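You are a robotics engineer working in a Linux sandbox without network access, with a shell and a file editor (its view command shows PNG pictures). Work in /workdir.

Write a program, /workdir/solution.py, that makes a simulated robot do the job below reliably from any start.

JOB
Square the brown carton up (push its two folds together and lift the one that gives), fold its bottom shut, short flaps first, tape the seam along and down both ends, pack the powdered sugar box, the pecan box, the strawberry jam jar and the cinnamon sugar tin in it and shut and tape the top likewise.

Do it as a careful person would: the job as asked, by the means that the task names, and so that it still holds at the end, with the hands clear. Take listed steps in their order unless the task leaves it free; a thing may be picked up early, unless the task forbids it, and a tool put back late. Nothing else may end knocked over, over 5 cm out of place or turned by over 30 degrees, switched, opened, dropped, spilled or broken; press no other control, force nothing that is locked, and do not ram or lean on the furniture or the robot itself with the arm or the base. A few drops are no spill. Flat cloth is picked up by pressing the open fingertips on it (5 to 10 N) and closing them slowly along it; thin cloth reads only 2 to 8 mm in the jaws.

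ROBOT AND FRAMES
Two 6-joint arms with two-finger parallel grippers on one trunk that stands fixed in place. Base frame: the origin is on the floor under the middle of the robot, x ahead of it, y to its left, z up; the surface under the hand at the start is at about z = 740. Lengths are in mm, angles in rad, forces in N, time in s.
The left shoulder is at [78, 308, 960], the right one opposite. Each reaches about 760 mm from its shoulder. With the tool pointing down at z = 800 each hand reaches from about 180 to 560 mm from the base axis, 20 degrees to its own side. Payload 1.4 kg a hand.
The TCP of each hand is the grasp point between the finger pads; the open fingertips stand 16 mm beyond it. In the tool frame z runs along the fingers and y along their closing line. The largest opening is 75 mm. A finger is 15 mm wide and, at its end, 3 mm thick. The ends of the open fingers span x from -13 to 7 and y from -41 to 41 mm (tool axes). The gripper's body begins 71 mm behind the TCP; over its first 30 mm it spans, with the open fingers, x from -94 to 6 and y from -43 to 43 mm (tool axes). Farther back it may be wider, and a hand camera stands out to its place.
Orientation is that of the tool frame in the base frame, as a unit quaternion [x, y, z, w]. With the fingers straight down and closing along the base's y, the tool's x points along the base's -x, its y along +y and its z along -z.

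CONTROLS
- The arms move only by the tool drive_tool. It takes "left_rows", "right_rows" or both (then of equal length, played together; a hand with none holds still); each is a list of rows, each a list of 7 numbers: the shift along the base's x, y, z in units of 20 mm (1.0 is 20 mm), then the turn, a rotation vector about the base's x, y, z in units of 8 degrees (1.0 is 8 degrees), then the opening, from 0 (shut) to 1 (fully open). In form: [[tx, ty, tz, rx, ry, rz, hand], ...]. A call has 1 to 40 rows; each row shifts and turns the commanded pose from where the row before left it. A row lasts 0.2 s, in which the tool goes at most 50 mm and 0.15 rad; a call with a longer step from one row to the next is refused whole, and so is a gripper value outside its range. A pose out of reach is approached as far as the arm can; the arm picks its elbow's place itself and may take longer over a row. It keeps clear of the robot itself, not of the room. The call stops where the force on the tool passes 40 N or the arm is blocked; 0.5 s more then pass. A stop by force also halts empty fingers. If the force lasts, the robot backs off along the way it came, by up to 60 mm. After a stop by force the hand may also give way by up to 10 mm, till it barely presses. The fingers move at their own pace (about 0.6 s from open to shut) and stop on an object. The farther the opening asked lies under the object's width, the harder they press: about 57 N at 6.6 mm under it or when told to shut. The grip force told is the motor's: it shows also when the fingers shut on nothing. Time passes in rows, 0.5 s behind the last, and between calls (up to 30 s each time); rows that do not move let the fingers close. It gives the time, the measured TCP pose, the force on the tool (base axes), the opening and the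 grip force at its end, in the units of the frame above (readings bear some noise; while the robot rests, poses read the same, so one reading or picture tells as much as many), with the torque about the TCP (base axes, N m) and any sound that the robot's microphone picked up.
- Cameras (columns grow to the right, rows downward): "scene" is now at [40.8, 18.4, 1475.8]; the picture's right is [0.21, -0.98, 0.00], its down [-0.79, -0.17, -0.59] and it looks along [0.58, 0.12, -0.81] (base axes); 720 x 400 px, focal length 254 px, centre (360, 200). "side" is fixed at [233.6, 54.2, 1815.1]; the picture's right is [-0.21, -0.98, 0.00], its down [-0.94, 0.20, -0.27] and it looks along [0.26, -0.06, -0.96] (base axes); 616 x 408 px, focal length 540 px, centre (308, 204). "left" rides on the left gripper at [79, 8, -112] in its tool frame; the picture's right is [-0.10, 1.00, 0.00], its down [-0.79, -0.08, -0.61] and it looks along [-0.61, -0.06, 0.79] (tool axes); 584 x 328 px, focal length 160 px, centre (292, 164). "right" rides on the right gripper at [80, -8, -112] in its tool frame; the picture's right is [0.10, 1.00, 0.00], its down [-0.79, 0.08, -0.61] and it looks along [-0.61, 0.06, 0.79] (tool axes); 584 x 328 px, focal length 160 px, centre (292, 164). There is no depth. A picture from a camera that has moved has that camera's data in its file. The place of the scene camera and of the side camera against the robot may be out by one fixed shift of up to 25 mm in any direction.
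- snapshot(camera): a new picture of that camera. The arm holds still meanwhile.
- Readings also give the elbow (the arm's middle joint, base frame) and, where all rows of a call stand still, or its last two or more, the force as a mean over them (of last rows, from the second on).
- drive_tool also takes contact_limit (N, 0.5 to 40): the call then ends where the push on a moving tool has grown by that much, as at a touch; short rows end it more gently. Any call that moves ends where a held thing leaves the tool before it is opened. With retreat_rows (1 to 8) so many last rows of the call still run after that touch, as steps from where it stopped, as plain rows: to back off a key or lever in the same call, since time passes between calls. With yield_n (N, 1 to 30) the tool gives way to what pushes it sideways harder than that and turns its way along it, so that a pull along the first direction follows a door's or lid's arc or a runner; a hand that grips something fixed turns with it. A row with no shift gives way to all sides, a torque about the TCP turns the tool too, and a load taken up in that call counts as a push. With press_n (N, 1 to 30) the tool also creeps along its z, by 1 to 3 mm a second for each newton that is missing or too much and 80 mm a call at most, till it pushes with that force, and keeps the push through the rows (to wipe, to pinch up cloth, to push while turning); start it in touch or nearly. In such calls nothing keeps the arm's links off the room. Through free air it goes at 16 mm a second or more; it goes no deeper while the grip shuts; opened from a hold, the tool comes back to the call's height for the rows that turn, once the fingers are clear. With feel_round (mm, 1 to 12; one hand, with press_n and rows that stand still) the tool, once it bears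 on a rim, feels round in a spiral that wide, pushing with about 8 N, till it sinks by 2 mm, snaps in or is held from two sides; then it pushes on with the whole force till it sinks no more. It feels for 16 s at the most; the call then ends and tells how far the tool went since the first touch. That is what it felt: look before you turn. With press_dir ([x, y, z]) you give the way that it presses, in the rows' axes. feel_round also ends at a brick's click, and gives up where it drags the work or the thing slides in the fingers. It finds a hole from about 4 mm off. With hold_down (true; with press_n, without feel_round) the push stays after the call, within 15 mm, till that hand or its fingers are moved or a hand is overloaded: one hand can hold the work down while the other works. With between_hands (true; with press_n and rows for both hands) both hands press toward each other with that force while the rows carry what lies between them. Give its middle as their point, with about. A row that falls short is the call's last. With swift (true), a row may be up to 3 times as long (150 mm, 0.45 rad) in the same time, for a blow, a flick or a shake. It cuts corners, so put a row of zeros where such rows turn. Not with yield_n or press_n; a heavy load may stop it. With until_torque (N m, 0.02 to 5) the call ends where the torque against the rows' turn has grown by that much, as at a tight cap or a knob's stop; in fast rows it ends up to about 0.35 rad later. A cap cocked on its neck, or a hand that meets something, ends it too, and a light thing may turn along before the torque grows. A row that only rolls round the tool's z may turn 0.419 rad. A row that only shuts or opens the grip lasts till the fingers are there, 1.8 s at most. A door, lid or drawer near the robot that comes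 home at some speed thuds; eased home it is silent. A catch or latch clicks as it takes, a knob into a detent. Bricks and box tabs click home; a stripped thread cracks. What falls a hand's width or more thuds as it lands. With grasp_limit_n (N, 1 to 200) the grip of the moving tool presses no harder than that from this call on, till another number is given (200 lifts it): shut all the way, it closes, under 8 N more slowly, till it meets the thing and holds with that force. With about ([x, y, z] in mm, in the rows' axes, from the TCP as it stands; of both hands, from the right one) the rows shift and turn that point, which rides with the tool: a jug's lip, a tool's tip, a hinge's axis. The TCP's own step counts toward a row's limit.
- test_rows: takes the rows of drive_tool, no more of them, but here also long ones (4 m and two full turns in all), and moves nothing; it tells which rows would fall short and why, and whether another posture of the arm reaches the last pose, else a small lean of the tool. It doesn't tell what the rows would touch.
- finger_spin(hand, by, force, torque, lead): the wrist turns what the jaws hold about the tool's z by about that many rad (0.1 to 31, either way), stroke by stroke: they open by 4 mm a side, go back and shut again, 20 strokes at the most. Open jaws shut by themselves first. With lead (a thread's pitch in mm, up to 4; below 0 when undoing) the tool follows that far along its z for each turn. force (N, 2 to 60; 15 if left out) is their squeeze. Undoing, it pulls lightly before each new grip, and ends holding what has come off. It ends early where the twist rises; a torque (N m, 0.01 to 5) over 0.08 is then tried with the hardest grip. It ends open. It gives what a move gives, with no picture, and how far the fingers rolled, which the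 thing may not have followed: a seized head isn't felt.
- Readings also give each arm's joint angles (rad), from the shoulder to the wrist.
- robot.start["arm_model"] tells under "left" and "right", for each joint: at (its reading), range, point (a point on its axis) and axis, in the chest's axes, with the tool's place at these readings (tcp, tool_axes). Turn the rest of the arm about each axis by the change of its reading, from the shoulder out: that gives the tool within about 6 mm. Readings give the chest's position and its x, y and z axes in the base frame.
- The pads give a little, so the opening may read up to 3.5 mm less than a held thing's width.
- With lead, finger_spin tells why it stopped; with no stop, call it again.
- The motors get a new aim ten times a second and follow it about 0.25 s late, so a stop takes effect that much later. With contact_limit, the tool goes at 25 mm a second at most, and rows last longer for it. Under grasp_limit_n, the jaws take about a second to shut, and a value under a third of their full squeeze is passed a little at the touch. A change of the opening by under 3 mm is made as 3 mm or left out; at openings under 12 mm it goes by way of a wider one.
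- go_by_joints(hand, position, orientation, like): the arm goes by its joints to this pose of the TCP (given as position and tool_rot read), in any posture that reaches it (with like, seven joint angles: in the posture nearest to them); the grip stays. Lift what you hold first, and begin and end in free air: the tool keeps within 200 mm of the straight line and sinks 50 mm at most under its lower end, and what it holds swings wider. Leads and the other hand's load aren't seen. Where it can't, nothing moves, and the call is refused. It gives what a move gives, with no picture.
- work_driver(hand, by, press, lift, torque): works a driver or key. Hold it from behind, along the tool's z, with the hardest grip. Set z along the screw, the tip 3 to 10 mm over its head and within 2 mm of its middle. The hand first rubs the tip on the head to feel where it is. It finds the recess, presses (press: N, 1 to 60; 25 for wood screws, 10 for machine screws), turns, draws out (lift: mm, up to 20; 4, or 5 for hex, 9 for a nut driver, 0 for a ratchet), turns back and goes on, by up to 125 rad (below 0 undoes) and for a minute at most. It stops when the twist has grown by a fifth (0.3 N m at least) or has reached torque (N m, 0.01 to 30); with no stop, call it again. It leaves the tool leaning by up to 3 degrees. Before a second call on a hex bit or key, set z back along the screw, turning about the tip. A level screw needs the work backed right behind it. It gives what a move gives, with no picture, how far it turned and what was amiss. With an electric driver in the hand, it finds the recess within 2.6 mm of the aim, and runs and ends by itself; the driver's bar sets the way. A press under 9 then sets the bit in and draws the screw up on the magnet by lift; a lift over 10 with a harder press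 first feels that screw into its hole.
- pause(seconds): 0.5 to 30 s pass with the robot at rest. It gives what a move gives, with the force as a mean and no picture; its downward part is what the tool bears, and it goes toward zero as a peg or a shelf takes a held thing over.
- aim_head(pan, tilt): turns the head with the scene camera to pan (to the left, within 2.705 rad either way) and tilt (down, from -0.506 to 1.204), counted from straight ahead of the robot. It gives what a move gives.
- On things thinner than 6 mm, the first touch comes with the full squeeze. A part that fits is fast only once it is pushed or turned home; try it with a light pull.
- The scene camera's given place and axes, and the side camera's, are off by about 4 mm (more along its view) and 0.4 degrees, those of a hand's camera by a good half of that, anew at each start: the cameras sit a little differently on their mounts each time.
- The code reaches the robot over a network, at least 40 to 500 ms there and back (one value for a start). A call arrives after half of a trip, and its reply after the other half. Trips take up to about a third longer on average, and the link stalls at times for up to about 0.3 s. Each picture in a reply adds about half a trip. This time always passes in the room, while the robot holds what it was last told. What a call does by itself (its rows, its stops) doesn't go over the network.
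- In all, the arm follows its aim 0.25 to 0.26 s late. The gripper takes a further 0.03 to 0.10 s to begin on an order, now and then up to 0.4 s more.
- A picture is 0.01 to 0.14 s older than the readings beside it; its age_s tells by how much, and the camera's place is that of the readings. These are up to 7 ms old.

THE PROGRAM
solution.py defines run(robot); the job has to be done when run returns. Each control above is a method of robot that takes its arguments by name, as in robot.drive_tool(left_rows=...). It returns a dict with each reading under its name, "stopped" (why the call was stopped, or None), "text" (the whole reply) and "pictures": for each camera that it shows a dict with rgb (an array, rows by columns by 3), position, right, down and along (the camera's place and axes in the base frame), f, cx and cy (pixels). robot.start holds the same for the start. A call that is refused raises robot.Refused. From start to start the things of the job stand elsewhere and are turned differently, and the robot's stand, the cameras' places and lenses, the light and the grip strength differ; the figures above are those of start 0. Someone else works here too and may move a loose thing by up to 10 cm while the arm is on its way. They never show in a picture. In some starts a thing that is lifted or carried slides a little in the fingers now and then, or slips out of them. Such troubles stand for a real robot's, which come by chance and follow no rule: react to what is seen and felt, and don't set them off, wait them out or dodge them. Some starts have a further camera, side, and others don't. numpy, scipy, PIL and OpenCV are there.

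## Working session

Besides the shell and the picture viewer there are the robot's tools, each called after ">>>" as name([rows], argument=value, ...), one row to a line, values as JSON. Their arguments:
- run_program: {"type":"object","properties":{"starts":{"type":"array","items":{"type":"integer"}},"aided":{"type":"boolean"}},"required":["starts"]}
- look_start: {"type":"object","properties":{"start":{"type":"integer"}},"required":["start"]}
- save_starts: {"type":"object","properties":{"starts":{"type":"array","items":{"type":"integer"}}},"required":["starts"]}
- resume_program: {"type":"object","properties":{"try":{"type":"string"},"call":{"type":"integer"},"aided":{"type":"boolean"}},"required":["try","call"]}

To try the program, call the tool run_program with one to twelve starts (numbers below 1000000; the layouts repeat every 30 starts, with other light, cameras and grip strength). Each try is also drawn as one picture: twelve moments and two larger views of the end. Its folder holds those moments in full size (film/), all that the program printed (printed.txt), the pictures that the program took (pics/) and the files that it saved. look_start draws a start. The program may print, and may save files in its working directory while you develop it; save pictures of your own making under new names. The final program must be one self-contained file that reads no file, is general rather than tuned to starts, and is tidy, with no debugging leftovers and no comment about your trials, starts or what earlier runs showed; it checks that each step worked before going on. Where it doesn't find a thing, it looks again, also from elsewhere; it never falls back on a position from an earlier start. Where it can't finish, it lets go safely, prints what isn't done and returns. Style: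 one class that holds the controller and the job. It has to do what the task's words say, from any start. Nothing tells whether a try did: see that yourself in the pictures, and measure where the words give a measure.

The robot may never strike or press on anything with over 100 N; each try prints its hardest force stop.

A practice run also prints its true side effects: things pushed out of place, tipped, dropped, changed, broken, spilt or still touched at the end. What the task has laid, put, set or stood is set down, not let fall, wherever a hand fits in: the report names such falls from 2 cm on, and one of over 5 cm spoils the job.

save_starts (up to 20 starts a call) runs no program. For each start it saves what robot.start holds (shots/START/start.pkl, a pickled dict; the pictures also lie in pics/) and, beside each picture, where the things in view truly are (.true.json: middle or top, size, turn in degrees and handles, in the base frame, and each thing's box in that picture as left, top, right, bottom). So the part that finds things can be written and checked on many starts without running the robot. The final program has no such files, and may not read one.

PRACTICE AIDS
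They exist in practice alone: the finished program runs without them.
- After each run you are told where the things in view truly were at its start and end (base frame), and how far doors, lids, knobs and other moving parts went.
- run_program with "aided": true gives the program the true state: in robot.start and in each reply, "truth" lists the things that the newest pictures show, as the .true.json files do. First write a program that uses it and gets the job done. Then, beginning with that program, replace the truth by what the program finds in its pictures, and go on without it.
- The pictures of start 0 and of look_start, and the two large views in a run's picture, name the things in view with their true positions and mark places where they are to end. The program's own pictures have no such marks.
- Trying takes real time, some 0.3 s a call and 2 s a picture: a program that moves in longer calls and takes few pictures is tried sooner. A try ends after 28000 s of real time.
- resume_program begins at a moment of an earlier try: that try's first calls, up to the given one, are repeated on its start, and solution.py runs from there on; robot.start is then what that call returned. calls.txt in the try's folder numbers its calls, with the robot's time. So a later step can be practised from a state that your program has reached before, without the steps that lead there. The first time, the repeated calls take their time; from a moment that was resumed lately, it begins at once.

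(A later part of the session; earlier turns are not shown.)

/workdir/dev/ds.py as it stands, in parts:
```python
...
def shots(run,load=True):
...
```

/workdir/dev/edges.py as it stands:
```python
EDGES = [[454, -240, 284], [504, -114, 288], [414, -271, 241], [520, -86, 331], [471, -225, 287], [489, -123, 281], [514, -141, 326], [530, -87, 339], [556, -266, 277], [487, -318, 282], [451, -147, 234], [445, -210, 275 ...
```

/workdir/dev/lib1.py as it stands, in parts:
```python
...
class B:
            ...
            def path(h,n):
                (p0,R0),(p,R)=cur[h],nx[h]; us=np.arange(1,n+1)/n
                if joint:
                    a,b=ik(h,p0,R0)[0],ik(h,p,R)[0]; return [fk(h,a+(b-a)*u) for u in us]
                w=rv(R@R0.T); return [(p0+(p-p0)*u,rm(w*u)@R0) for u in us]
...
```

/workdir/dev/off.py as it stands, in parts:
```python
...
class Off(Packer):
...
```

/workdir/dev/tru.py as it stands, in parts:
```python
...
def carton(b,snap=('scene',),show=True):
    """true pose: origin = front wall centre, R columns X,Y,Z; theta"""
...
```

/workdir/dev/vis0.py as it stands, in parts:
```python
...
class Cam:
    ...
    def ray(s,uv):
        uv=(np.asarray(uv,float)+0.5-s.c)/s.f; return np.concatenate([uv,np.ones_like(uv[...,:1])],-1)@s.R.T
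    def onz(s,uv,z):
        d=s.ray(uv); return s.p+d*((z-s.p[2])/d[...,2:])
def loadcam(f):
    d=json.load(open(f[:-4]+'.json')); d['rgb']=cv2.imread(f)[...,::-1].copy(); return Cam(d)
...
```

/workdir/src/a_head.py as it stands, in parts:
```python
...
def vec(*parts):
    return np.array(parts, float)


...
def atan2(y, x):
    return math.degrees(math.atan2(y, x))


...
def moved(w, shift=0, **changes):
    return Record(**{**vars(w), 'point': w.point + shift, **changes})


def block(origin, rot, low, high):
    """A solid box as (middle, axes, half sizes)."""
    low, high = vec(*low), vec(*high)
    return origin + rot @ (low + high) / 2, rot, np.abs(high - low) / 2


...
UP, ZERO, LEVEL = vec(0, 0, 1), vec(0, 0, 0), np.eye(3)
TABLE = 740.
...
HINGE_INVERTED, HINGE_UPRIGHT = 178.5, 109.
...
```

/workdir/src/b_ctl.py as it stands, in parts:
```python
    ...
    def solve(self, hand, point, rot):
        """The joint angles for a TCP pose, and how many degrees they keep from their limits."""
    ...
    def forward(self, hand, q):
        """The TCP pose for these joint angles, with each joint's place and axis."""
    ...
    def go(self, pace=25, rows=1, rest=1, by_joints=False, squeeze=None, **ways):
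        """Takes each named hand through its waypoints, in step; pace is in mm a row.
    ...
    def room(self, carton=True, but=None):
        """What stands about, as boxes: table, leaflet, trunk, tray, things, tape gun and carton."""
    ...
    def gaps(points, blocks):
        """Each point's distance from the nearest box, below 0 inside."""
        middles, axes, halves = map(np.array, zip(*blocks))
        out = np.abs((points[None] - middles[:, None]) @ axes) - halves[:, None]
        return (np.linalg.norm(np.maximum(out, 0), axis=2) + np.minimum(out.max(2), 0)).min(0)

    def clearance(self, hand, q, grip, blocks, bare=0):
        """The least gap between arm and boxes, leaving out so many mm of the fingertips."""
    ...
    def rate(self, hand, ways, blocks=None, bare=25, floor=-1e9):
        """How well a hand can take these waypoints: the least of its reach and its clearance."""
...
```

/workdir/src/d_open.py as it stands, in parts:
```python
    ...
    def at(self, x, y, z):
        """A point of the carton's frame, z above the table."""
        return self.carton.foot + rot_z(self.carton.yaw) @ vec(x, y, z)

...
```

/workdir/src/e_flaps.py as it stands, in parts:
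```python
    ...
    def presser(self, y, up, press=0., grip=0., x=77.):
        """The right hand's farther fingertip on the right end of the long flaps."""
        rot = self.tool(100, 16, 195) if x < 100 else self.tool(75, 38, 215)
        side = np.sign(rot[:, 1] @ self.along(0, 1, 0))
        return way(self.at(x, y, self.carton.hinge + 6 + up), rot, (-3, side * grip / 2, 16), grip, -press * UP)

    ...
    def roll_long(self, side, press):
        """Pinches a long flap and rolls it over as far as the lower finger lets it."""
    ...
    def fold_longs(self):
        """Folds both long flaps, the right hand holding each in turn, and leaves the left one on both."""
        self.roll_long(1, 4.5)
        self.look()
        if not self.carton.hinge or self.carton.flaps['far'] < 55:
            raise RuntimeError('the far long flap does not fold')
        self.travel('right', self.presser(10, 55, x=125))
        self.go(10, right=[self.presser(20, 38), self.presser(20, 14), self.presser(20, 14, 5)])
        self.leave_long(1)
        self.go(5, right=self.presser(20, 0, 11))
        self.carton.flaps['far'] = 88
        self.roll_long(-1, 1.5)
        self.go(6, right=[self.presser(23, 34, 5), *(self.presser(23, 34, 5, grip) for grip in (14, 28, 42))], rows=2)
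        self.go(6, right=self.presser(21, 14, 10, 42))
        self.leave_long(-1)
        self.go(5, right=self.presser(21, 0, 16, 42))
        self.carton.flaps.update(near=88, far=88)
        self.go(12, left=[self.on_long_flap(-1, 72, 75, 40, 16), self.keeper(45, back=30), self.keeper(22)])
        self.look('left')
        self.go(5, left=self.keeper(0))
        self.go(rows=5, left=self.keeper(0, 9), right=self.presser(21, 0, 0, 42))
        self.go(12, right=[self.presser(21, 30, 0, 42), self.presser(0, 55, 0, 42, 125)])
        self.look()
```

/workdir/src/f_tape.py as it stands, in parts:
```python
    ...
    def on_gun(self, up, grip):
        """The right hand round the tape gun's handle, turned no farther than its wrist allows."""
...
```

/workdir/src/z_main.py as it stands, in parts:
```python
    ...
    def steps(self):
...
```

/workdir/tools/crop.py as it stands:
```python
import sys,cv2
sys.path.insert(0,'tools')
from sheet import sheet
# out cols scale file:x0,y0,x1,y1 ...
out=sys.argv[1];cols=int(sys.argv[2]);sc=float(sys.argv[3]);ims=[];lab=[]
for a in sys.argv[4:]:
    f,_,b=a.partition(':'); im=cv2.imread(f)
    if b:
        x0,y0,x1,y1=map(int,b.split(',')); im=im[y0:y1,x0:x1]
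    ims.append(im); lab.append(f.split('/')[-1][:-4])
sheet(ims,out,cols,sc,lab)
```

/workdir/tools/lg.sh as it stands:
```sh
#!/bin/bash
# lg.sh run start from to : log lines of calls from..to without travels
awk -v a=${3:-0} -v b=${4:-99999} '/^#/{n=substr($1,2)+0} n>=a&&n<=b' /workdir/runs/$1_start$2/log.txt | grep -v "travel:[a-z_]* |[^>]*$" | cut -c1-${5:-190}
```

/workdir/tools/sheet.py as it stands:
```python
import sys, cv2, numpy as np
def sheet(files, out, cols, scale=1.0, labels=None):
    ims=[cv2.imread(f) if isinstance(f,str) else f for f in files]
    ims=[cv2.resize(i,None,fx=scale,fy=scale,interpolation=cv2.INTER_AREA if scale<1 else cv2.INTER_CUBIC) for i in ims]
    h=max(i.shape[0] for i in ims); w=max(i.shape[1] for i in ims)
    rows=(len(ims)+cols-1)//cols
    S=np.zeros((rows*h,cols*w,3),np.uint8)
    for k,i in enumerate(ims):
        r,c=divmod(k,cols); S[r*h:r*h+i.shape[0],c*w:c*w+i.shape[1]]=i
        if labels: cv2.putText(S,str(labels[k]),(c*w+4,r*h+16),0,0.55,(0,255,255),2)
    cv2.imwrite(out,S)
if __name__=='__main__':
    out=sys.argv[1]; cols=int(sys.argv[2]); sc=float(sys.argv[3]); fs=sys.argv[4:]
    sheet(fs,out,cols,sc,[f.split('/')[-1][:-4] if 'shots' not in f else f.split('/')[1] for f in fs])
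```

View /workdir/runs/089_start0/film.png

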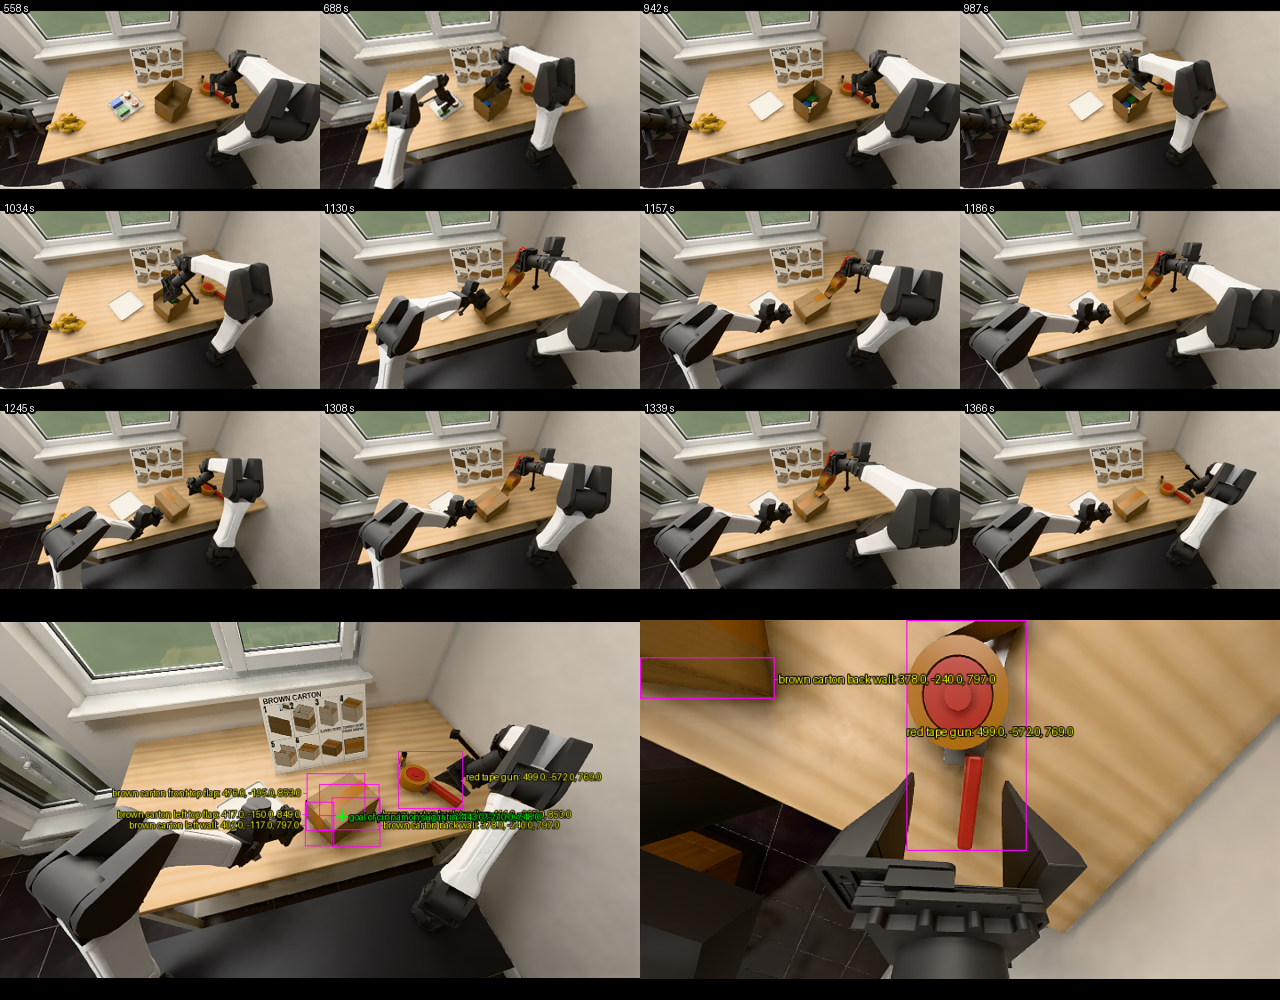

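```bash
cd /workdir; tools/lg.sh 089 0 506 800 230 | grep -v "^#[0-9]* travel" | sed 's/[blrf]B=\(9[01]\|8[89]\) *//g; s/ yaw//; s/lT=90 rT=90//; s/bT=90 fT=90//; s/ w22//; s/| c /|/;s/heard: //; s/  */ /g' | cut -c1-170 | awk 'NR<=62'
```

```text
#513 fold_short:7 r(117,-32,170) e[-1 -2 2] F[1 1 -2] w74 |443,-214,58 -62 th 93 
#514 fold_short:9 r(88,-33,165) e[1 -3 3] F[-2 0 -4] w74 |443,-214,58 -62 th 93 lT=22
#515 fold_short:9 r(50,-35,128) e[-6 -5 -11] F[-3 0 -2] w74 |442,-214,58 -62 th 93 lT=70
#516 fold_short:9 r(51,-37,102) e[5 -7 -6] F[-1 0 0] w74 |442,-214,58 -62 th 93 lT=100
#517 fold_short:14 r(71,-36,61) e[-1 -6 0] F[0 1 0] w33 |442,-214,58 -62 th 93 lT=148
#518 fold_short:15 r(47,-34,83) e[-3 -4 -4] F[0 0 2] w54 |443,-214,58 -62 th 93 lT=120
#519 fold_short:16 r(65,-31,201) e[-1 -1 -3] F[-1 0 2] w54 |441,-213,58 -62 th 93 lT=78
#525 fold_short:7 r(48,-33,123) e[-1 -3 -1] F[0 0 2] w75 |441,-213,58 -63 th 93 lT=80
#526 fold_short:9 r(39,-37,110) e[-10 -7 -14] F[-1 0 1] w75 |440,-213,58 -62 th 93 lT=91
#527 fold_short:9 r(39,-38,110) e[-10 -8 -15] F[-1 0 1] w75 |440,-213,58 -62 th 93 lT=91
#528 fold_short:9 r(41,-39,96) e[-5 -9 -12] F[0 0 4] w75 |440,-213,58 -62 th 93 lT=103
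#529 fold_short:14 r(70,-37,59) e[-2 -7 -2] F[0 1 1] w33 |440,-212,58 -63 th 93 lT=149
#530 fold_short:15 r(47,-34,84) e[-4 -4 -2] F[0 0 2] w54 |441,-211,58 -63 th 93 lT=118
#531 fold_short:16 r(65,-32,201) e[-2 -2 -3] F[-1 0 2] w54 |440,-211,58 -63 th 93 lT=82
#538 fold_short:7 r(-120,-33,170) e[-1 -3 2] F[0 1 0] w74 |439,-211,57 -63 th 93 lT=82
#539 fold_short:9 r(-92,-33,166) e[-4 -2 3] F[2 0 -6] w74 |439,-211,58 -63 th 93 lT=82 rT=20
#540 fold_short:9 r(-56,-33,128) e[1 -3 -11] F[3 -1 -2] w74 |440,-211,58 -63 th 93 lT=82 rT=71
#541 fold_short:9 r(-55,-32,102) e[-9 -2 -5] F[2 -1 0] w75 |440,-212,58 -63 th 93 lT=82 rT=103
#542 fold_short:14 r(-71,-31,66) e[2 -1 4] F[0 0 -1] w34 |440,-212,58 -63 th 93 lT=82 rT=144
#543 fold_short:15 r(-49,-30,85) e[2 0 -2] F[0 0 1] w54 |440,-212,58 -63 th 93 lT=82 rT=118
#544 fold_short:16 r(-67,-32,202) e[0 -2 -3] F[0 -1 2] w54 |439,-213,58 -63 th 93 lT=82 rT=77
#551 fold_short:7 r(-50,-32,123) e[-1 -2 -2] F[0 -1 3] w75 |439,-213,58 -63 th 93 lT=82 rT=81
#552 fold_short:9 r(-46,-36,112) e[3 -6 -12] F[1 -1 0] w75 |439,-213,58 -63 th 93 lT=82 rT=91
#553 fold_short:9 r(-46,-36,112) e[3 -6 -13] F[1 -1 1] w75 |439,-213,58 -63 th 93 lT=82 rT=92
#554 fold_short:9 r(-49,-36,98) e[-4 -6 -9] F[0 -1 3] w75 |439,-213,58 -63 th 93 lT=82 rT=105
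#555 fold_short:14 r(-71,-34,63) e[2 -3 2] F[0 0 -1] w36 |439,-214,58 -64 th 93 lT=82 rT=144
#556 fold_short:15 r(-49,-31,85) e[2 -1 -2] F[0 0 1] w54 |439,-214,58 -64 th 93 lT=82 rT=119
#557 fold_short:16 r(-66,-32,202) e[0 -2 -2] F[0 -1 2] w54 |439,-215,58 -64 th 93 lT=82 rT=82
== 10 fold the long top flaps (call 558)
#565 roll_long:7 l(-92,72,163) e[-4 -1 0] F[2 0 -1] w39 |439,-215,58 -64 th 93 lT=82 rT=82
#566 roll_long:8 l(-92,71,162) e[-4 -2 -1] F[3 0 -1] w3 |441,-212,58 -65 th 93 lT=82 rT=82
#567 roll_long:9 l(-93,27,127) e[-5 3 0] F[4 1 -5] w3 |440,-214,58 -65 th 90 bT=76 lT=89 rT=89
#570 fold_longs:7 r(77,16,128) e[0 -4 -1] F[0 0 -4] w0 |440,-214,58 -65 th 90 bT=78 lT=89 rT=89
#571 leave_long:1 l(-92,30,132) e[-4 6 1] F[4 1 -1] w16 |441,-213,58 -66 th 90 bT=80 lT=89 rT=89
#572 leave_long:2 l(-147,22,117) e[-4 -2 -14] F[4 2 -1] w16 |435,-209,58 -63 th 90 bT=82 lT=89 rT=89
#573 fold_longs:9 r(72,13,113) e[-5 -7 -2] F[1 0 -9] w0 |436,-209,58 -64 th 90 bT=90 
#579 roll_long:7 l(-92,-72,162) e[-4 0 -1] F[8 0 -3] w40 |436,-209,57 -64 th 90 bT=90 
#580 roll_long:8 l(-92,-75,162) e[-4 -3 -2] F[5 1 -2] w3 |438,-209,57 -64 th 90 bT=90 fT=-2 
#581 roll_long:9 l(-90,-32,134) e[-2 -8 8] F[1 1 -2] w3 |438,-208,57 -65 th 90 bT=90 fT=70 
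#582 fold_longs:12 r(72,33,145) e[-5 10 -4] F[1 -4 0] w42 |433,-211,57 -67 th 90 bT=77 fT=71 lT=89 rT=89
#583 fold_longs:13 r(73,34,137) e[-4 13 8] F[1 -2 -9] w41 |432,-211,57 -67 th 90 bT=82 fT=74 lT=89 rT=89
#584 leave_long:1 l(-91,-33,135) e[-3 -9 4] F[2 1 -1] w16 |431,-212,57 -68 th 90 bT=86 fT=78 lT=89 rT=89
#585 leave_long:2 l(-145,-25,133) e[-2 -1 1] F[2 0 0] w16 |426,-211,57 -70 th 90 bT=90 fT=79 
#586 fold_longs:15 r(71,26,122) e[-6 5 7] F[1 -1 -16] w41 |426,-211,57 -70 th 90 bT=90 fT=79 
#587 fold_longs:17 l(-62,0,138) e[-2 0 1] F[0 0 0] w30 |426,-211,57 -70 th 90 bT=90 fT=79 
#590 fold_longs:19 l(-53,-3,131) e[7 -3 16] F[0 1 -2] w30 |426,-211,57 -70 th 90 bT=90 fT=79 
#591 fold_longs:20 l(-63,-4,116) e[-3 -4 1] F[0 0 -9] w30 r(75,43,132) e[-2 22 17] F[1 -2 -4] w42 |426,-211,57 -70 th 90 
#592 fold_longs:21 r(124,-2,167) e[-1 -2 -3] F[0 -1 1] w42 |426,-211,57 -70 th 90 
== 11 tape the top (call 593)
 gun [ 502. -574. 740.] 23.0 skew 0
#597 fetch_gun:4 r(388,-101,27) e[0 -2 -2] F[0 0 -1] w75 |426,-211,57 -70 th 90 
#598 fetch_gun:5 r(391,-99,28) e[3 0 -1] F[-1 0 0] |426,-211,57 -70 th 90 
#599 fetch_gun:11 r(375,-105,160) e[0 1 1] F[-1 -1 0] R[388 89 45] |426,-211,57 -70 th 90 
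#601 roll:3 r(87,-1,145) e[2 -1 0] F[0 1 -2] R[86 -6 28] |426,-211,57 -70 th 90 
#607 roll:3 r(86,-2,123) e[1 -2 -3] F[0 0 -5] R[84 0 9] |426,-211,57 -70 th 90 >>rip
#610 roll:3 r(87,-2,125) e[-9 -2 -1] F[0 0 -6] R[83 -2 11] |426,-211,57 -70 th 90 
#613 roll:3 r(69,3,127) e[11 3 1] F[-1 2 -8] R[75 1 9] |426,-211,57 -70 th 90 >>rip
#616 roll:3 r(30,2,125) e[10 2 -1] F[-1 0 -6] R[30 3 10] |426,-211,57 -70 th 90 >>rip, rip
#617 roll:3 r(21,0,158) e[1 0 -2] F[0 0 -2] R[22 0 41] |426,-211,57 -70 th 90 
tack 4
#618 let_go:4 l(-106,-3,158) e[-3 -3 2] F[0 0 0] w30 R[20 -1 43] |426,-211,57 -70 th 90 
#626 roll:3 l(-116,-0,86) e[-5 0 -1] F[2 0 -1] w0 r(122,-1,68) e[0 -1 -1] F[0 1 -1] R[123 -3 -48] |426,-211,57 -70 th 90 
```

```bash
cd /workdir; ls runs/089_start0/pics/*.png | tail -42 | xargs -n1 basename | tr '\n' ' '; python3 - <<'E'
import sys; sys.path.insert(0,'dev'); import ds
from types import SimpleNamespace
for s in ds.shots('089_start0',False)[-48:]: print(s['n'],s['cam'],s['who'],s['file'][-14:],end=' | ')
E
```

```text
685_right.png 686_scene.png 689_right.png 690_scene.png 692_right.png 693_scene.png 701_right.png 702_scene.png 704_right.png 705_scene.png 707_right.png 708_scene.png 710_right.png 711_scene.png 722_scene.png 728_left.png 729_right.png 730_scene.png 735_scene.png 741_left.png 742_right.png 743_scene.png 748_scene.png 753_right.png 763_left.png 764_right.png 765_scene.png 767_right.png 768_scene.png 771_right.png 772_scene.png 774_right.png 775_scene.png 783_right.png 784_scene.png 786_right.png 787_scene.png 789_right.png 790_scene.png 792_right.png 793_scene.png 804_scene.png 612 scene look:1 /670_scene.png | 614 right look:1 /672_right.png | 615 scene look:1 /673_scene.png | 623 left look:1 s/681_left.png | 624 right look:1 /682_right.png | 625 scene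 look:1 /683_scene.png | 627 right look:1 /685_right.png | 628 scene look:1 /686_scene.png | 631 right look:1 /689_right.png | 632 scene look:1 /690_scene.png | 634 right look:1 /692_right.png | 635 scene look:1 /693_scene.png | 643 right look:1 /701_right.png | 644 scene look:1 /702_scene.png | 646 right look:1 /704_right.png | 647 scene look:1 /705_scene.png | 649 right look:1 /707_right.png | 650 scene look:1 /708_scene.png | 652 right look:1 /710_right.png | 653 scene look:1 /711_scene.png | 664 scene look:1 /722_scene.png | 670 left look:1 s/728_left.png | 671 right look:1 /729_right.png | 672 scene look:1 /730_scene.png | 677 scene look:1 /735_scene.png | 683 left look:1 s/741_left.png | 684 right look:1 /742_right.png | 685 scene look:1 /743_scene.png | 690 scene look:1 /748_scene.png | 695 right look_at:1 /753_right.png | 705 left look:1 s/763_left.png | 706 right look:1 /764_right.png | 707 scene look:1 /765_scene.png | 709 right look:1 /767_right.png | 710 scene look:1 /768_scene.png | 713 right look:1 /771_right.png | 714 scene look:1 /772_scene.png | 716 right look:1 /774_right.png | 717 scene look:1 /775_scene.png | 725 right look:1 /783_right.png | 726 scene look:1 /784_scene.png | 728 right look:1 /786_right.png | 729 scene look:1 /787_scene.png | 731 right look:1 /789_right.png | 732 scene look:1 /790_scene.png | 734 right look:1 /792_right.png | 735 scene look:1 /793_scene.png | 746 scene look:1 /804_scene.png | 
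```

```bash
cd /workdir; P=runs/089_start0/pics; python3 - <<'E'
import cv2,sys; sys.path.insert(0,'tools'); from sheet import sheet
P='runs/089_start0/pics/'
ims=[cv2.resize(cv2.imread(P+f+'_scene.png')[140:250,330:525],(584,328),interpolation=cv2.INTER_CUBIC) for f in ('722','748','804')]+[cv2.imread(P+f+'.png') for f in ('728_left','729_right','742_right','763_left','764_right','783_right')]
sheet(ims,'view/a.png',3,.9,['']*9)
E
```

```text
(no output)
```

View /workdir/view/a.png

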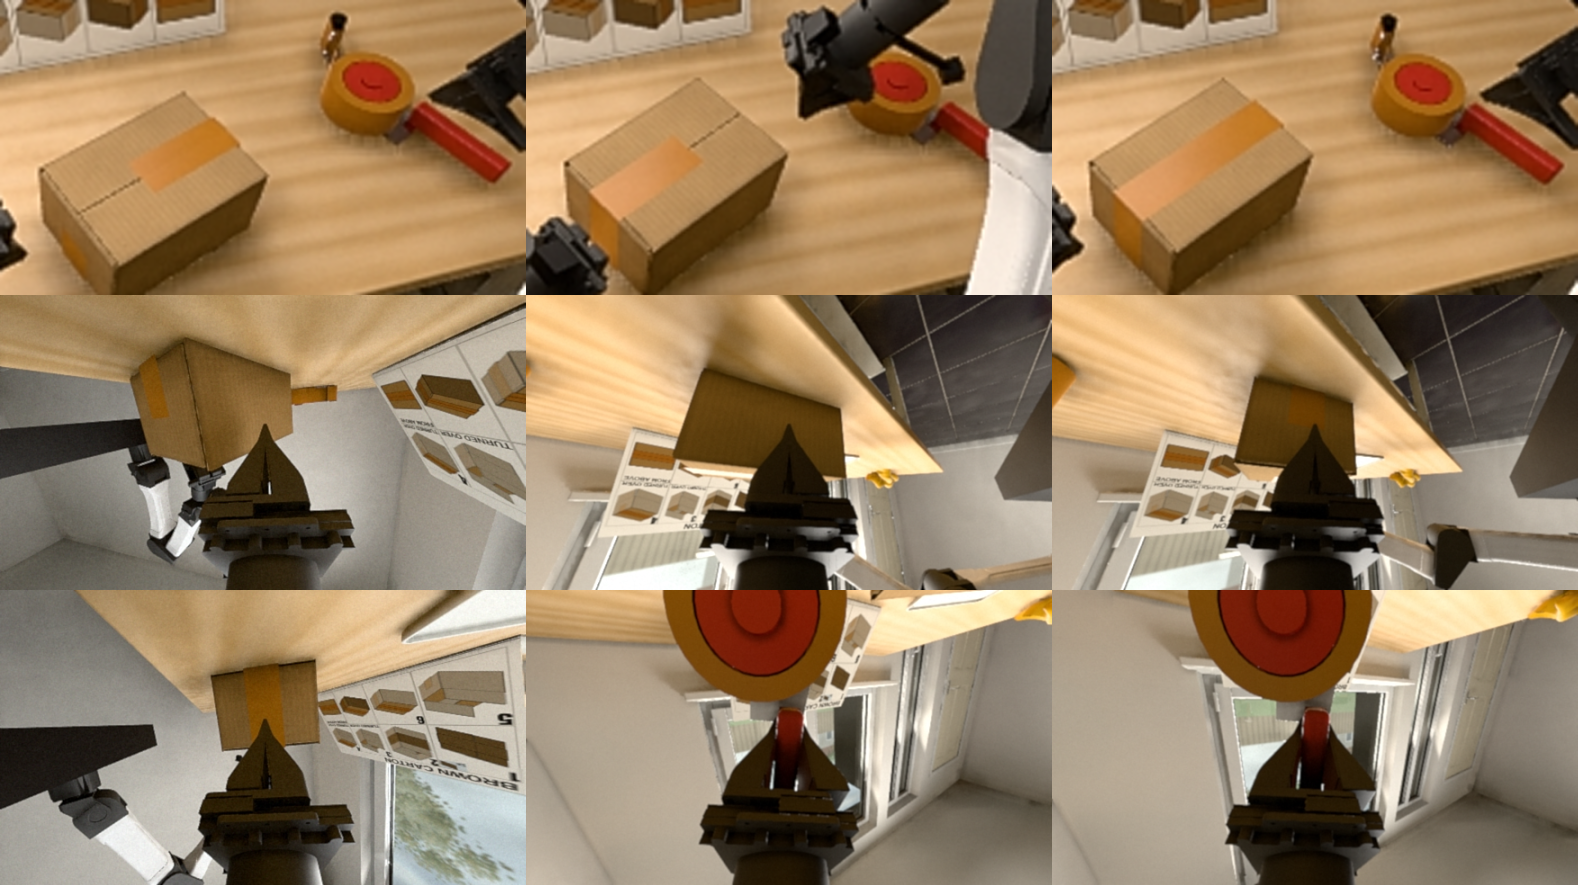

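```bash
cd /workdir; python3 - <<'E'
p='src/e_flaps.py'; s=open(p).read()
s=s.replace("self.roll_long(-1, 1.5)","self.roll_long(-1, 4)")
s=s.replace("self.go(6, right=[self.presser(23, 34, 5), *(self.presser(23, 34, 5, grip) for grip in (14, 28, 42))], rows=2)","self.go(6, right=[self.presser(26, 39, 4), *(self.presser(26, 39, 4, grip) for grip in (14, 28, 42))], rows=2)")
open(p,'w').write(s)
E
cat > dev/s8.py <<'E'
exec(open('/workdir/dev/off.py').read())
# record all postures of the fixed-spot steps once, then test against each layout
class Rec(Off):
    def play(s,plan,rest,squeeze):
        f=sys._getframe(1); names=[]
        while f: names.append(f.f_code.co_name); f=f.f_back
        who=[n for n in names if n not in ('play','go','step','between','roll')][0]
        for h,st in plan.items():
            for i in sorted({*range(0,len(st),3),len(st)-1}):
                a=s.arm[h]; a.q,a.grip,a.force,a.at=st[i]
                if not {'travel','fetch_gun','return_gun'}&set(names): s.rec.append((s.stage,who,h,a.q,a.grip,list(a.outline)))
        return True
sp=tuple(map(float,sys.argv[1].split(',')))
P=Rec(0); P.rec=[]; P.spot=Record(foot=vec(*sp[:2],TABLE),yaw=sp[2]); P.carton=Record(foot=P.spot.foot,yaw=P.spot.yaw,shear=90,hinge=HINGE_INVERTED,flaps=dict(left=0,right=0,near=0,far=0))
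for k,(name,step) in enumerate(P.steps()):
    P.stage=k
    if k>3 and k!=8: step()
ik={}
for k,who,h,q,g,o in P.rec: m=P.solve(h,*P.forward(h,q)[:2])[1]; ik[(k,who,h[0])]=min(m,ik.get((k,who,h[0]),99))
print('ik',{k:round(v) for k,v in ik.items() if v<6})
for st in range(30):
    Q=Off(st); B=Q.room(False); res={}
    for k,who,h,q,g,o in P.rec:
        Q.arm[h].outline=o
        for n,b in (('tray',B[3:4]),('items',B[4:8] if k<8 else None),('gun',B[8:] if not o else None),('leaf',B[1:2])):
            if b:
                c=Q.clearance(h,q,g,b)
                if c<res.get(n,(14,))[0]: res[n]=(round(c),k,who,h[0])
    c=P.spot.foot[None]+UP*5
    print(st,'edge',round(Q.edge),'tray',round(Q.gaps(c,B[3:4])[0]-127),'gun',round(Q.gaps(c,B[8:])[0]-127),'skew',Q.on_gun(0,0).skew,'ik',round(Q.rate('right',[Q.on_gun(0,0),Q.on_gun(100,0)])),res)
E
python3 dev/s8.py 435,-225,-61
```

```text
ik {(10, 'leave_long', 'l'): -1, (10, 'fold_longs', 'l'): 4}
0 edge 284 tray 81 gun 175 skew 8 ik 9 {}
1 edge 288 tray 259 gun 48 skew 24 ik 8 {'gun': (-3, 7, 'take_ends', 'r')}
2 edge 241 tray 13 gun 196 skew 6 ik 9 {'leaf': (-19, 11, 'bring_to_spot', 'l')}
3 edge 331 tray 230 gun 37 skew 30 ik 7 {'gun': (-3, 7, 'take_ends', 'r')}
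4 edge 287 tray 48 gun 157 skew 14 ik 9 {}
5 edge 281 tray 132 gun 55 skew 22 ik 7 {'gun': (-3, 7, 'take_ends', 'r')}
6 edge 326 tray 150 gun 85 skew 24 ik 8 {'gun': (9, 7, 'take_ends', 'r')}
7 edge 339 tray 149 gun 42 skew 31 ik 8 {'gun': (-3, 7, 'take_ends', 'r')}
8 edge 277 tray 70 gun 196 skew 9 ik 8 {}
9 edge 282 tray -17 gun 248 skew 6 ik 8 {}
10 edge 234 tray 141 gun 72 skew 16 ik 9 {'leaf': (-25, 11, 'bring_to_spot', 'l'), 'gun': (0, 7, 'take_ends', 'r')}
11 edge 275 tray 119 gun 135 skew 18 ik 9 {}
12 edge 276 tray 8 gun 152 skew 28 ik 8 {}
13 edge 236 tray 216 gun 37 skew 20 ik 9 {'leaf': (-23, 11, 'bring_to_spot', 'l'), 'gun': (-3, 7, 'take_ends', 'r')}
14 edge 234 tray 191 gun 40 skew 19 ik 8 {'leaf': (-25, 11, 'bring_to_spot', 'l'), 'gun': (-1, 7, 'take_ends', 'r')}
15 edge 337 tray 76 gun 102 skew 24 ik 9 {'gun': (14, 7, 'take_ends', 'r')}
16 edge 231 tray 224 gun 26 skew 20 ik 7 {'leaf': (-28, 11, 'bring_to_spot', 'l'), 'gun': (-3, 7, 'take_ends', 'r')}
17 edge 332 tray 141 gun 226 skew 13 ik 9 {}
18 edge 284 tray 35 gun 201 skew 10 ik 9 {}
19 edge 283 tray 142 gun 86 skew 20 ik 9 {'gun': (13, 7, 'take_ends', 'r')}
20 edge 274 tray 6 gun 167 skew 11 ik 8 {}
21 edge 222 tray 130 gun 99 skew 11 ik 8 {'leaf': (-38, 11, 'bring_to_spot', 'l'), 'gun': (-2, 7, 'take_ends', 'r')}
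22 edge 277 tray 65 gun 170 skew 11 ik 8 {}
23 edge 286 tray -15 gun 175 skew 12 ik 8 {}
24 edge 277 tray -28 gun 179 skew 11 ik 9 {}
25 edge 235 tray 68 gun 166 skew 0 ik 23 {'leaf': (-24, 11, 'bring_to_spot', 'l'), 'gun': (10, 7, 'take_ends', 'r')}
26 edge 335 tray 62 gun 163 skew 18 ik 9 {}
27 edge 333 tray 114 gun 153 skew 18 ik 8 {}
28 edge 237 tray 21 gun 204 skew 8 ik 9 {'leaf': (-22, 11, 'bring_to_spot', 'l')}
29 edge 329 tray 220 gun 93 skew 24 ik 9 {'gun': (13, 7, 'take_ends', 'r')}
```

```bash
cd /workdir; cat > dev/s9.py <<'E'
exec(open('/workdir/dev/s8.py').read().split("sp=tuple")[0])
Rec.travel=lambda s,h,g,pace=40: s.go(400,by_joints=True,**{h:moved(g,force=ZERO)})
for x,y in product((400,420,440,455),(-260,-225,-190)):
  for d in (-6.5,):
    yaw=atan2(y-300,x-60)+d
    P=Rec(0); P.rec=[]; P.spot=Record(foot=vec(x,y,TABLE),yaw=yaw); P.carton=Record(foot=P.spot.foot,yaw=P.spot.yaw,shear=90,hinge=HINGE_INVERTED,flaps=dict(left=0,right=0,near=0,far=0))
    for k,(name,step) in enumerate(P.steps()):
        P.stage=k
        if k>3 and k!=8: step()
    ik={}; xm=0; tr=99
    for k,who,h,q,g,o in P.rec:
        if who in('<lambda>','park'): continue
        m=P.solve(h,*P.forward(h,q)[:2])[1]; ik[(k,who,h[0])]=min(m,ik.get((k,who,h[0]),99)); P.arm[h].outline=o
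        xm=max(xm,800-P.clearance(h,q,g,[block(ZERO,LEVEL,(800,-900,0),(1200,900,1050))])); tr=min(tr,P.clearance(h,q,g,P.room(False)[2:3]))
    print(x,y,round(yaw),'xmax',round(xm),'trunk',round(tr),' '.join(f'{k[0]}{k[1]}.{k[2]}={v:.0f}' for k,v in ik.items() if v<7))
E
python3 dev/s9.py; python3 tools/crop.py view/a.png 3 1.6 $(for s in 16 21 24; do echo shots/$s/pics/000_scene.png:280,40,610,300; done)
```

```text
400 -260 -65 xmax 610 trunk 1 10leave_long.l=1 10fold_longs.l=5 11bring_to_spot.r=3
400 -225 -64 xmax 605 trunk 2 10roll_long.l=5 10leave_long.l=-4 10fold_longs.l=0 11bring_to_spot.r=2
400 -190 -62 xmax 600 trunk 3 10roll_long.l=-1 10leave_long.l=-10 10fold_longs.l=-5 11bring_to_spot.r=1
420 -260 -64 xmax 624 trunk 8 10leave_long.l=3 11bring_to_spot.l=2
420 -225 -62 xmax 619 trunk 6 10roll_long.l=7 10leave_long.l=-2 10fold_longs.l=2 11bring_to_spot.r=6
420 -190 -60 xmax 613 trunk 8 10roll_long.l=1 10leave_long.l=-8 10fold_longs.l=-3 11bring_to_spot.r=6
440 -260 -62 xmax 633 trunk 15 6bring_to_spot.l=5 6let_go.r=4 10leave_long.l=5 11bring_to_spot.l=-1
440 -225 -61 xmax 633 trunk 11 10leave_long.l=-0 10fold_longs.l=4
440 -190 -59 xmax 627 trunk 13 10roll_long.l=4 10leave_long.l=-6 10fold_longs.l=-1
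455 -260 -61 xmax 642 trunk 20 4fold_short.r=5 6bring_to_spot.l=1 6let_go.r=1 10leave_long.l=7 11bring_to_spot.l=-3
455 -225 -60 xmax 643 trunk 15 6let_go.r=4 10leave_long.l=2 10fold_longs.l=6
455 -190 -58 xmax 637 trunk 15 10roll_long.l=5 10leave_long.l=-4 10fold_longs.l=1
```

View /workdir/view/a.png

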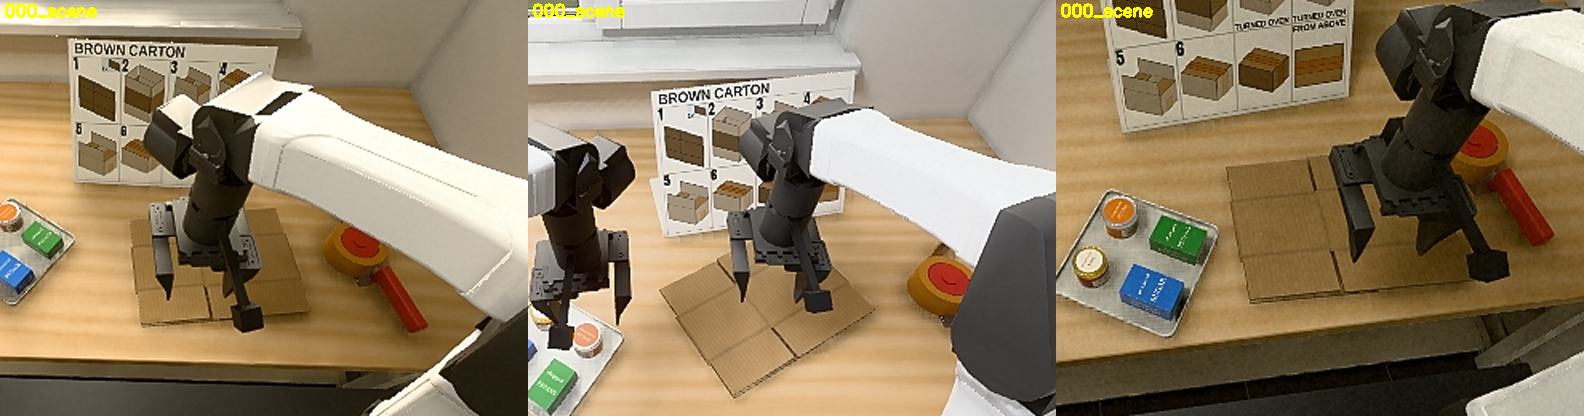

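```bash
cd /workdir; cat > dev/x6.py <<'E'
exec(open('/workdir/dev/off.py').read()); V=vec
exec(open('/workdir/dev/vis0.py').read())
for st,pts in ((16,[(326.9,154.4)]),(21,[(365,188),(475,173)]),(24,[(321,122),(463,100.6)])):
    c=loadcam(f'shots/{st}/pics/000_scene.png'); Q=Off(st); print(st,c.onz(np.array(pts),740),'edge',Q.edge,'carton',Q.carton.foot,Q.at(70,0,0),'tray',Q.tray.foot)
c=loadcam('shots/21/pics/000_scene.png'); b=c.onz(np.array([(365,188),(475,173)]),740)
for uv,p in zip(((357.5,97.5),(484.4,84.4)),b):
    d=c.ray(np.array(uv)); print([ (c.p+d*(z-c.p[2])/d[2]).round() for z in (940,980,1020)])
E
python3 dev/x6.py; python3 - <<'E'
exec(open('/workdir/dev/off.py').read())
for st in range(30):
    Q=Off(st); print(st,round(Q.edge),Q.at(70,0,0)[:2],round(Q.carton.yaw),'tray',Q.tray.foot[:2],'gun',Q.gun.foot[:2],round(Q.gun.yaw),end=' | ' if st%2==0 else '\n')
E
```

```text
16 [[665. 154. 740.]] edge 231 carton [ 428. -101.  740.] [ 437. -170.  740.] tray [461. 263. 740.]
21 [[ 640.  -49.  740.]
 [ 695. -467.  740.]] edge 222 carton [ 431. -176.  740.] [ 463. -238.  740.] tray [372. 172. 740.]
24 [[ 683.   16.  740.]
 [ 711. -406.  740.]] edge 277 carton [ 451. -249.  740.] [ 449. -319.  740.] tray [420.  11. 740.]
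[array([893., -33., 940.]), array([830., -31., 980.]), array([ 767.,  -29., 1020.])]
[array([ 959., -512.,  940.]), array([ 890., -475.,  980.]), array([ 822., -437., 1020.])]
0 284 [ 439. -308.] -102 tray [556. 105.] gun [ 509. -581.] 13 | 1 288 [ 473. -177.] -116 tray [586. 245.] gun [ 503. -454.] 8
2 241 [ 403. -340.] -99 tray [472.  55.] gun [ 456. -611.] 8 | 3 331 [ 529. -155.] -83 tray [509. 228.] gun [ 546. -426.] 8
4 287 [ 490. -292.] -74 tray [482.  50.] gun [ 502. -565.] 8 | 5 281 [ 464. -188.] -111 tray [490. 172.] gun [ 496. -463.] 8
6 326 [ 539. -206.] -69 tray [582. 126.] gun [ 541. -481.] 8 | 7 339 [ 528. -157.] -92 tray [472. 179.] gun [ 554. -427.] 8
8 277 [ 534. -333.] -108 tray [516.  62.] gun [ 492. -606.] 8 | 9 282 [ 453. -379.] -119 tray [460.  15.] gun [ 497. -658.] 8
10 234 [ 429. -214.] -108 tray [387. 181.] gun [ 449. -487.] 8 | 11 275 [ 445. -280.] -90 tray [561. 132.] gun [ 495. -545.] 5
12 276 [ 498. -312.] -88 tray [506.  12.] gun [ 469. -568.] -9 | 13 236 [ 387. -179.] -104 tray [372. 218.] gun [ 451. -451.] 8
14 234 [ 372. -176.] -118 tray [352. 203.] gun [ 449. -454.] 8 | 15 337 [ 491. -225.] -90 tray [552.  71.] gun [ 552. -495.] 8
16 231 [ 437. -170.] -83 tray [461. 263.] gun [ 446. -441.] 8 | 17 332 [ 527. -354.] -74 tray [621.  96.] gun [ 547. -627.] 8
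18 284 [ 432. -339.] -98 tray [444.  42.] gun [ 499. -610.] 8 | 19 283 [ 464. -217.] -116 tray [456. 186.] gun [ 498. -494.] 8
20 274 [ 509. -302.] -68 tray [399.  14.] gun [ 489. -577.] 8 | 21 222 [ 463. -238.] -63 tray [372. 172.] gun [ 437. -516.] 8
22 277 [ 461. -309.] -97 tray [563.  82.] gun [ 492. -580.] 8 | 23 286 [ 485. -309.] -109 tray [434. -11.] gun [ 501. -583.] 8
24 277 [ 449. -319.] -92 tray [420.  11.] gun [ 492. -589.] 8 | 25 235 [ 417. -359.] -85 tray [423.  76.] gun [ 420. -601.] 19
26 335 [ 483. -307.] -122 tray [522.  96.] gun [ 529. -567.] 6 | 27 333 [ 493. -274.] -115 tray [501. 121.] gun [ 548. -551.] 8
28 237 [ 414. -369.] -83 tray [435.  29.] gun [ 470. -617.] 7 | 29 329 [ 518. -216.] -74 tray [498. 261.] gun [ 544. -489.] 8
```

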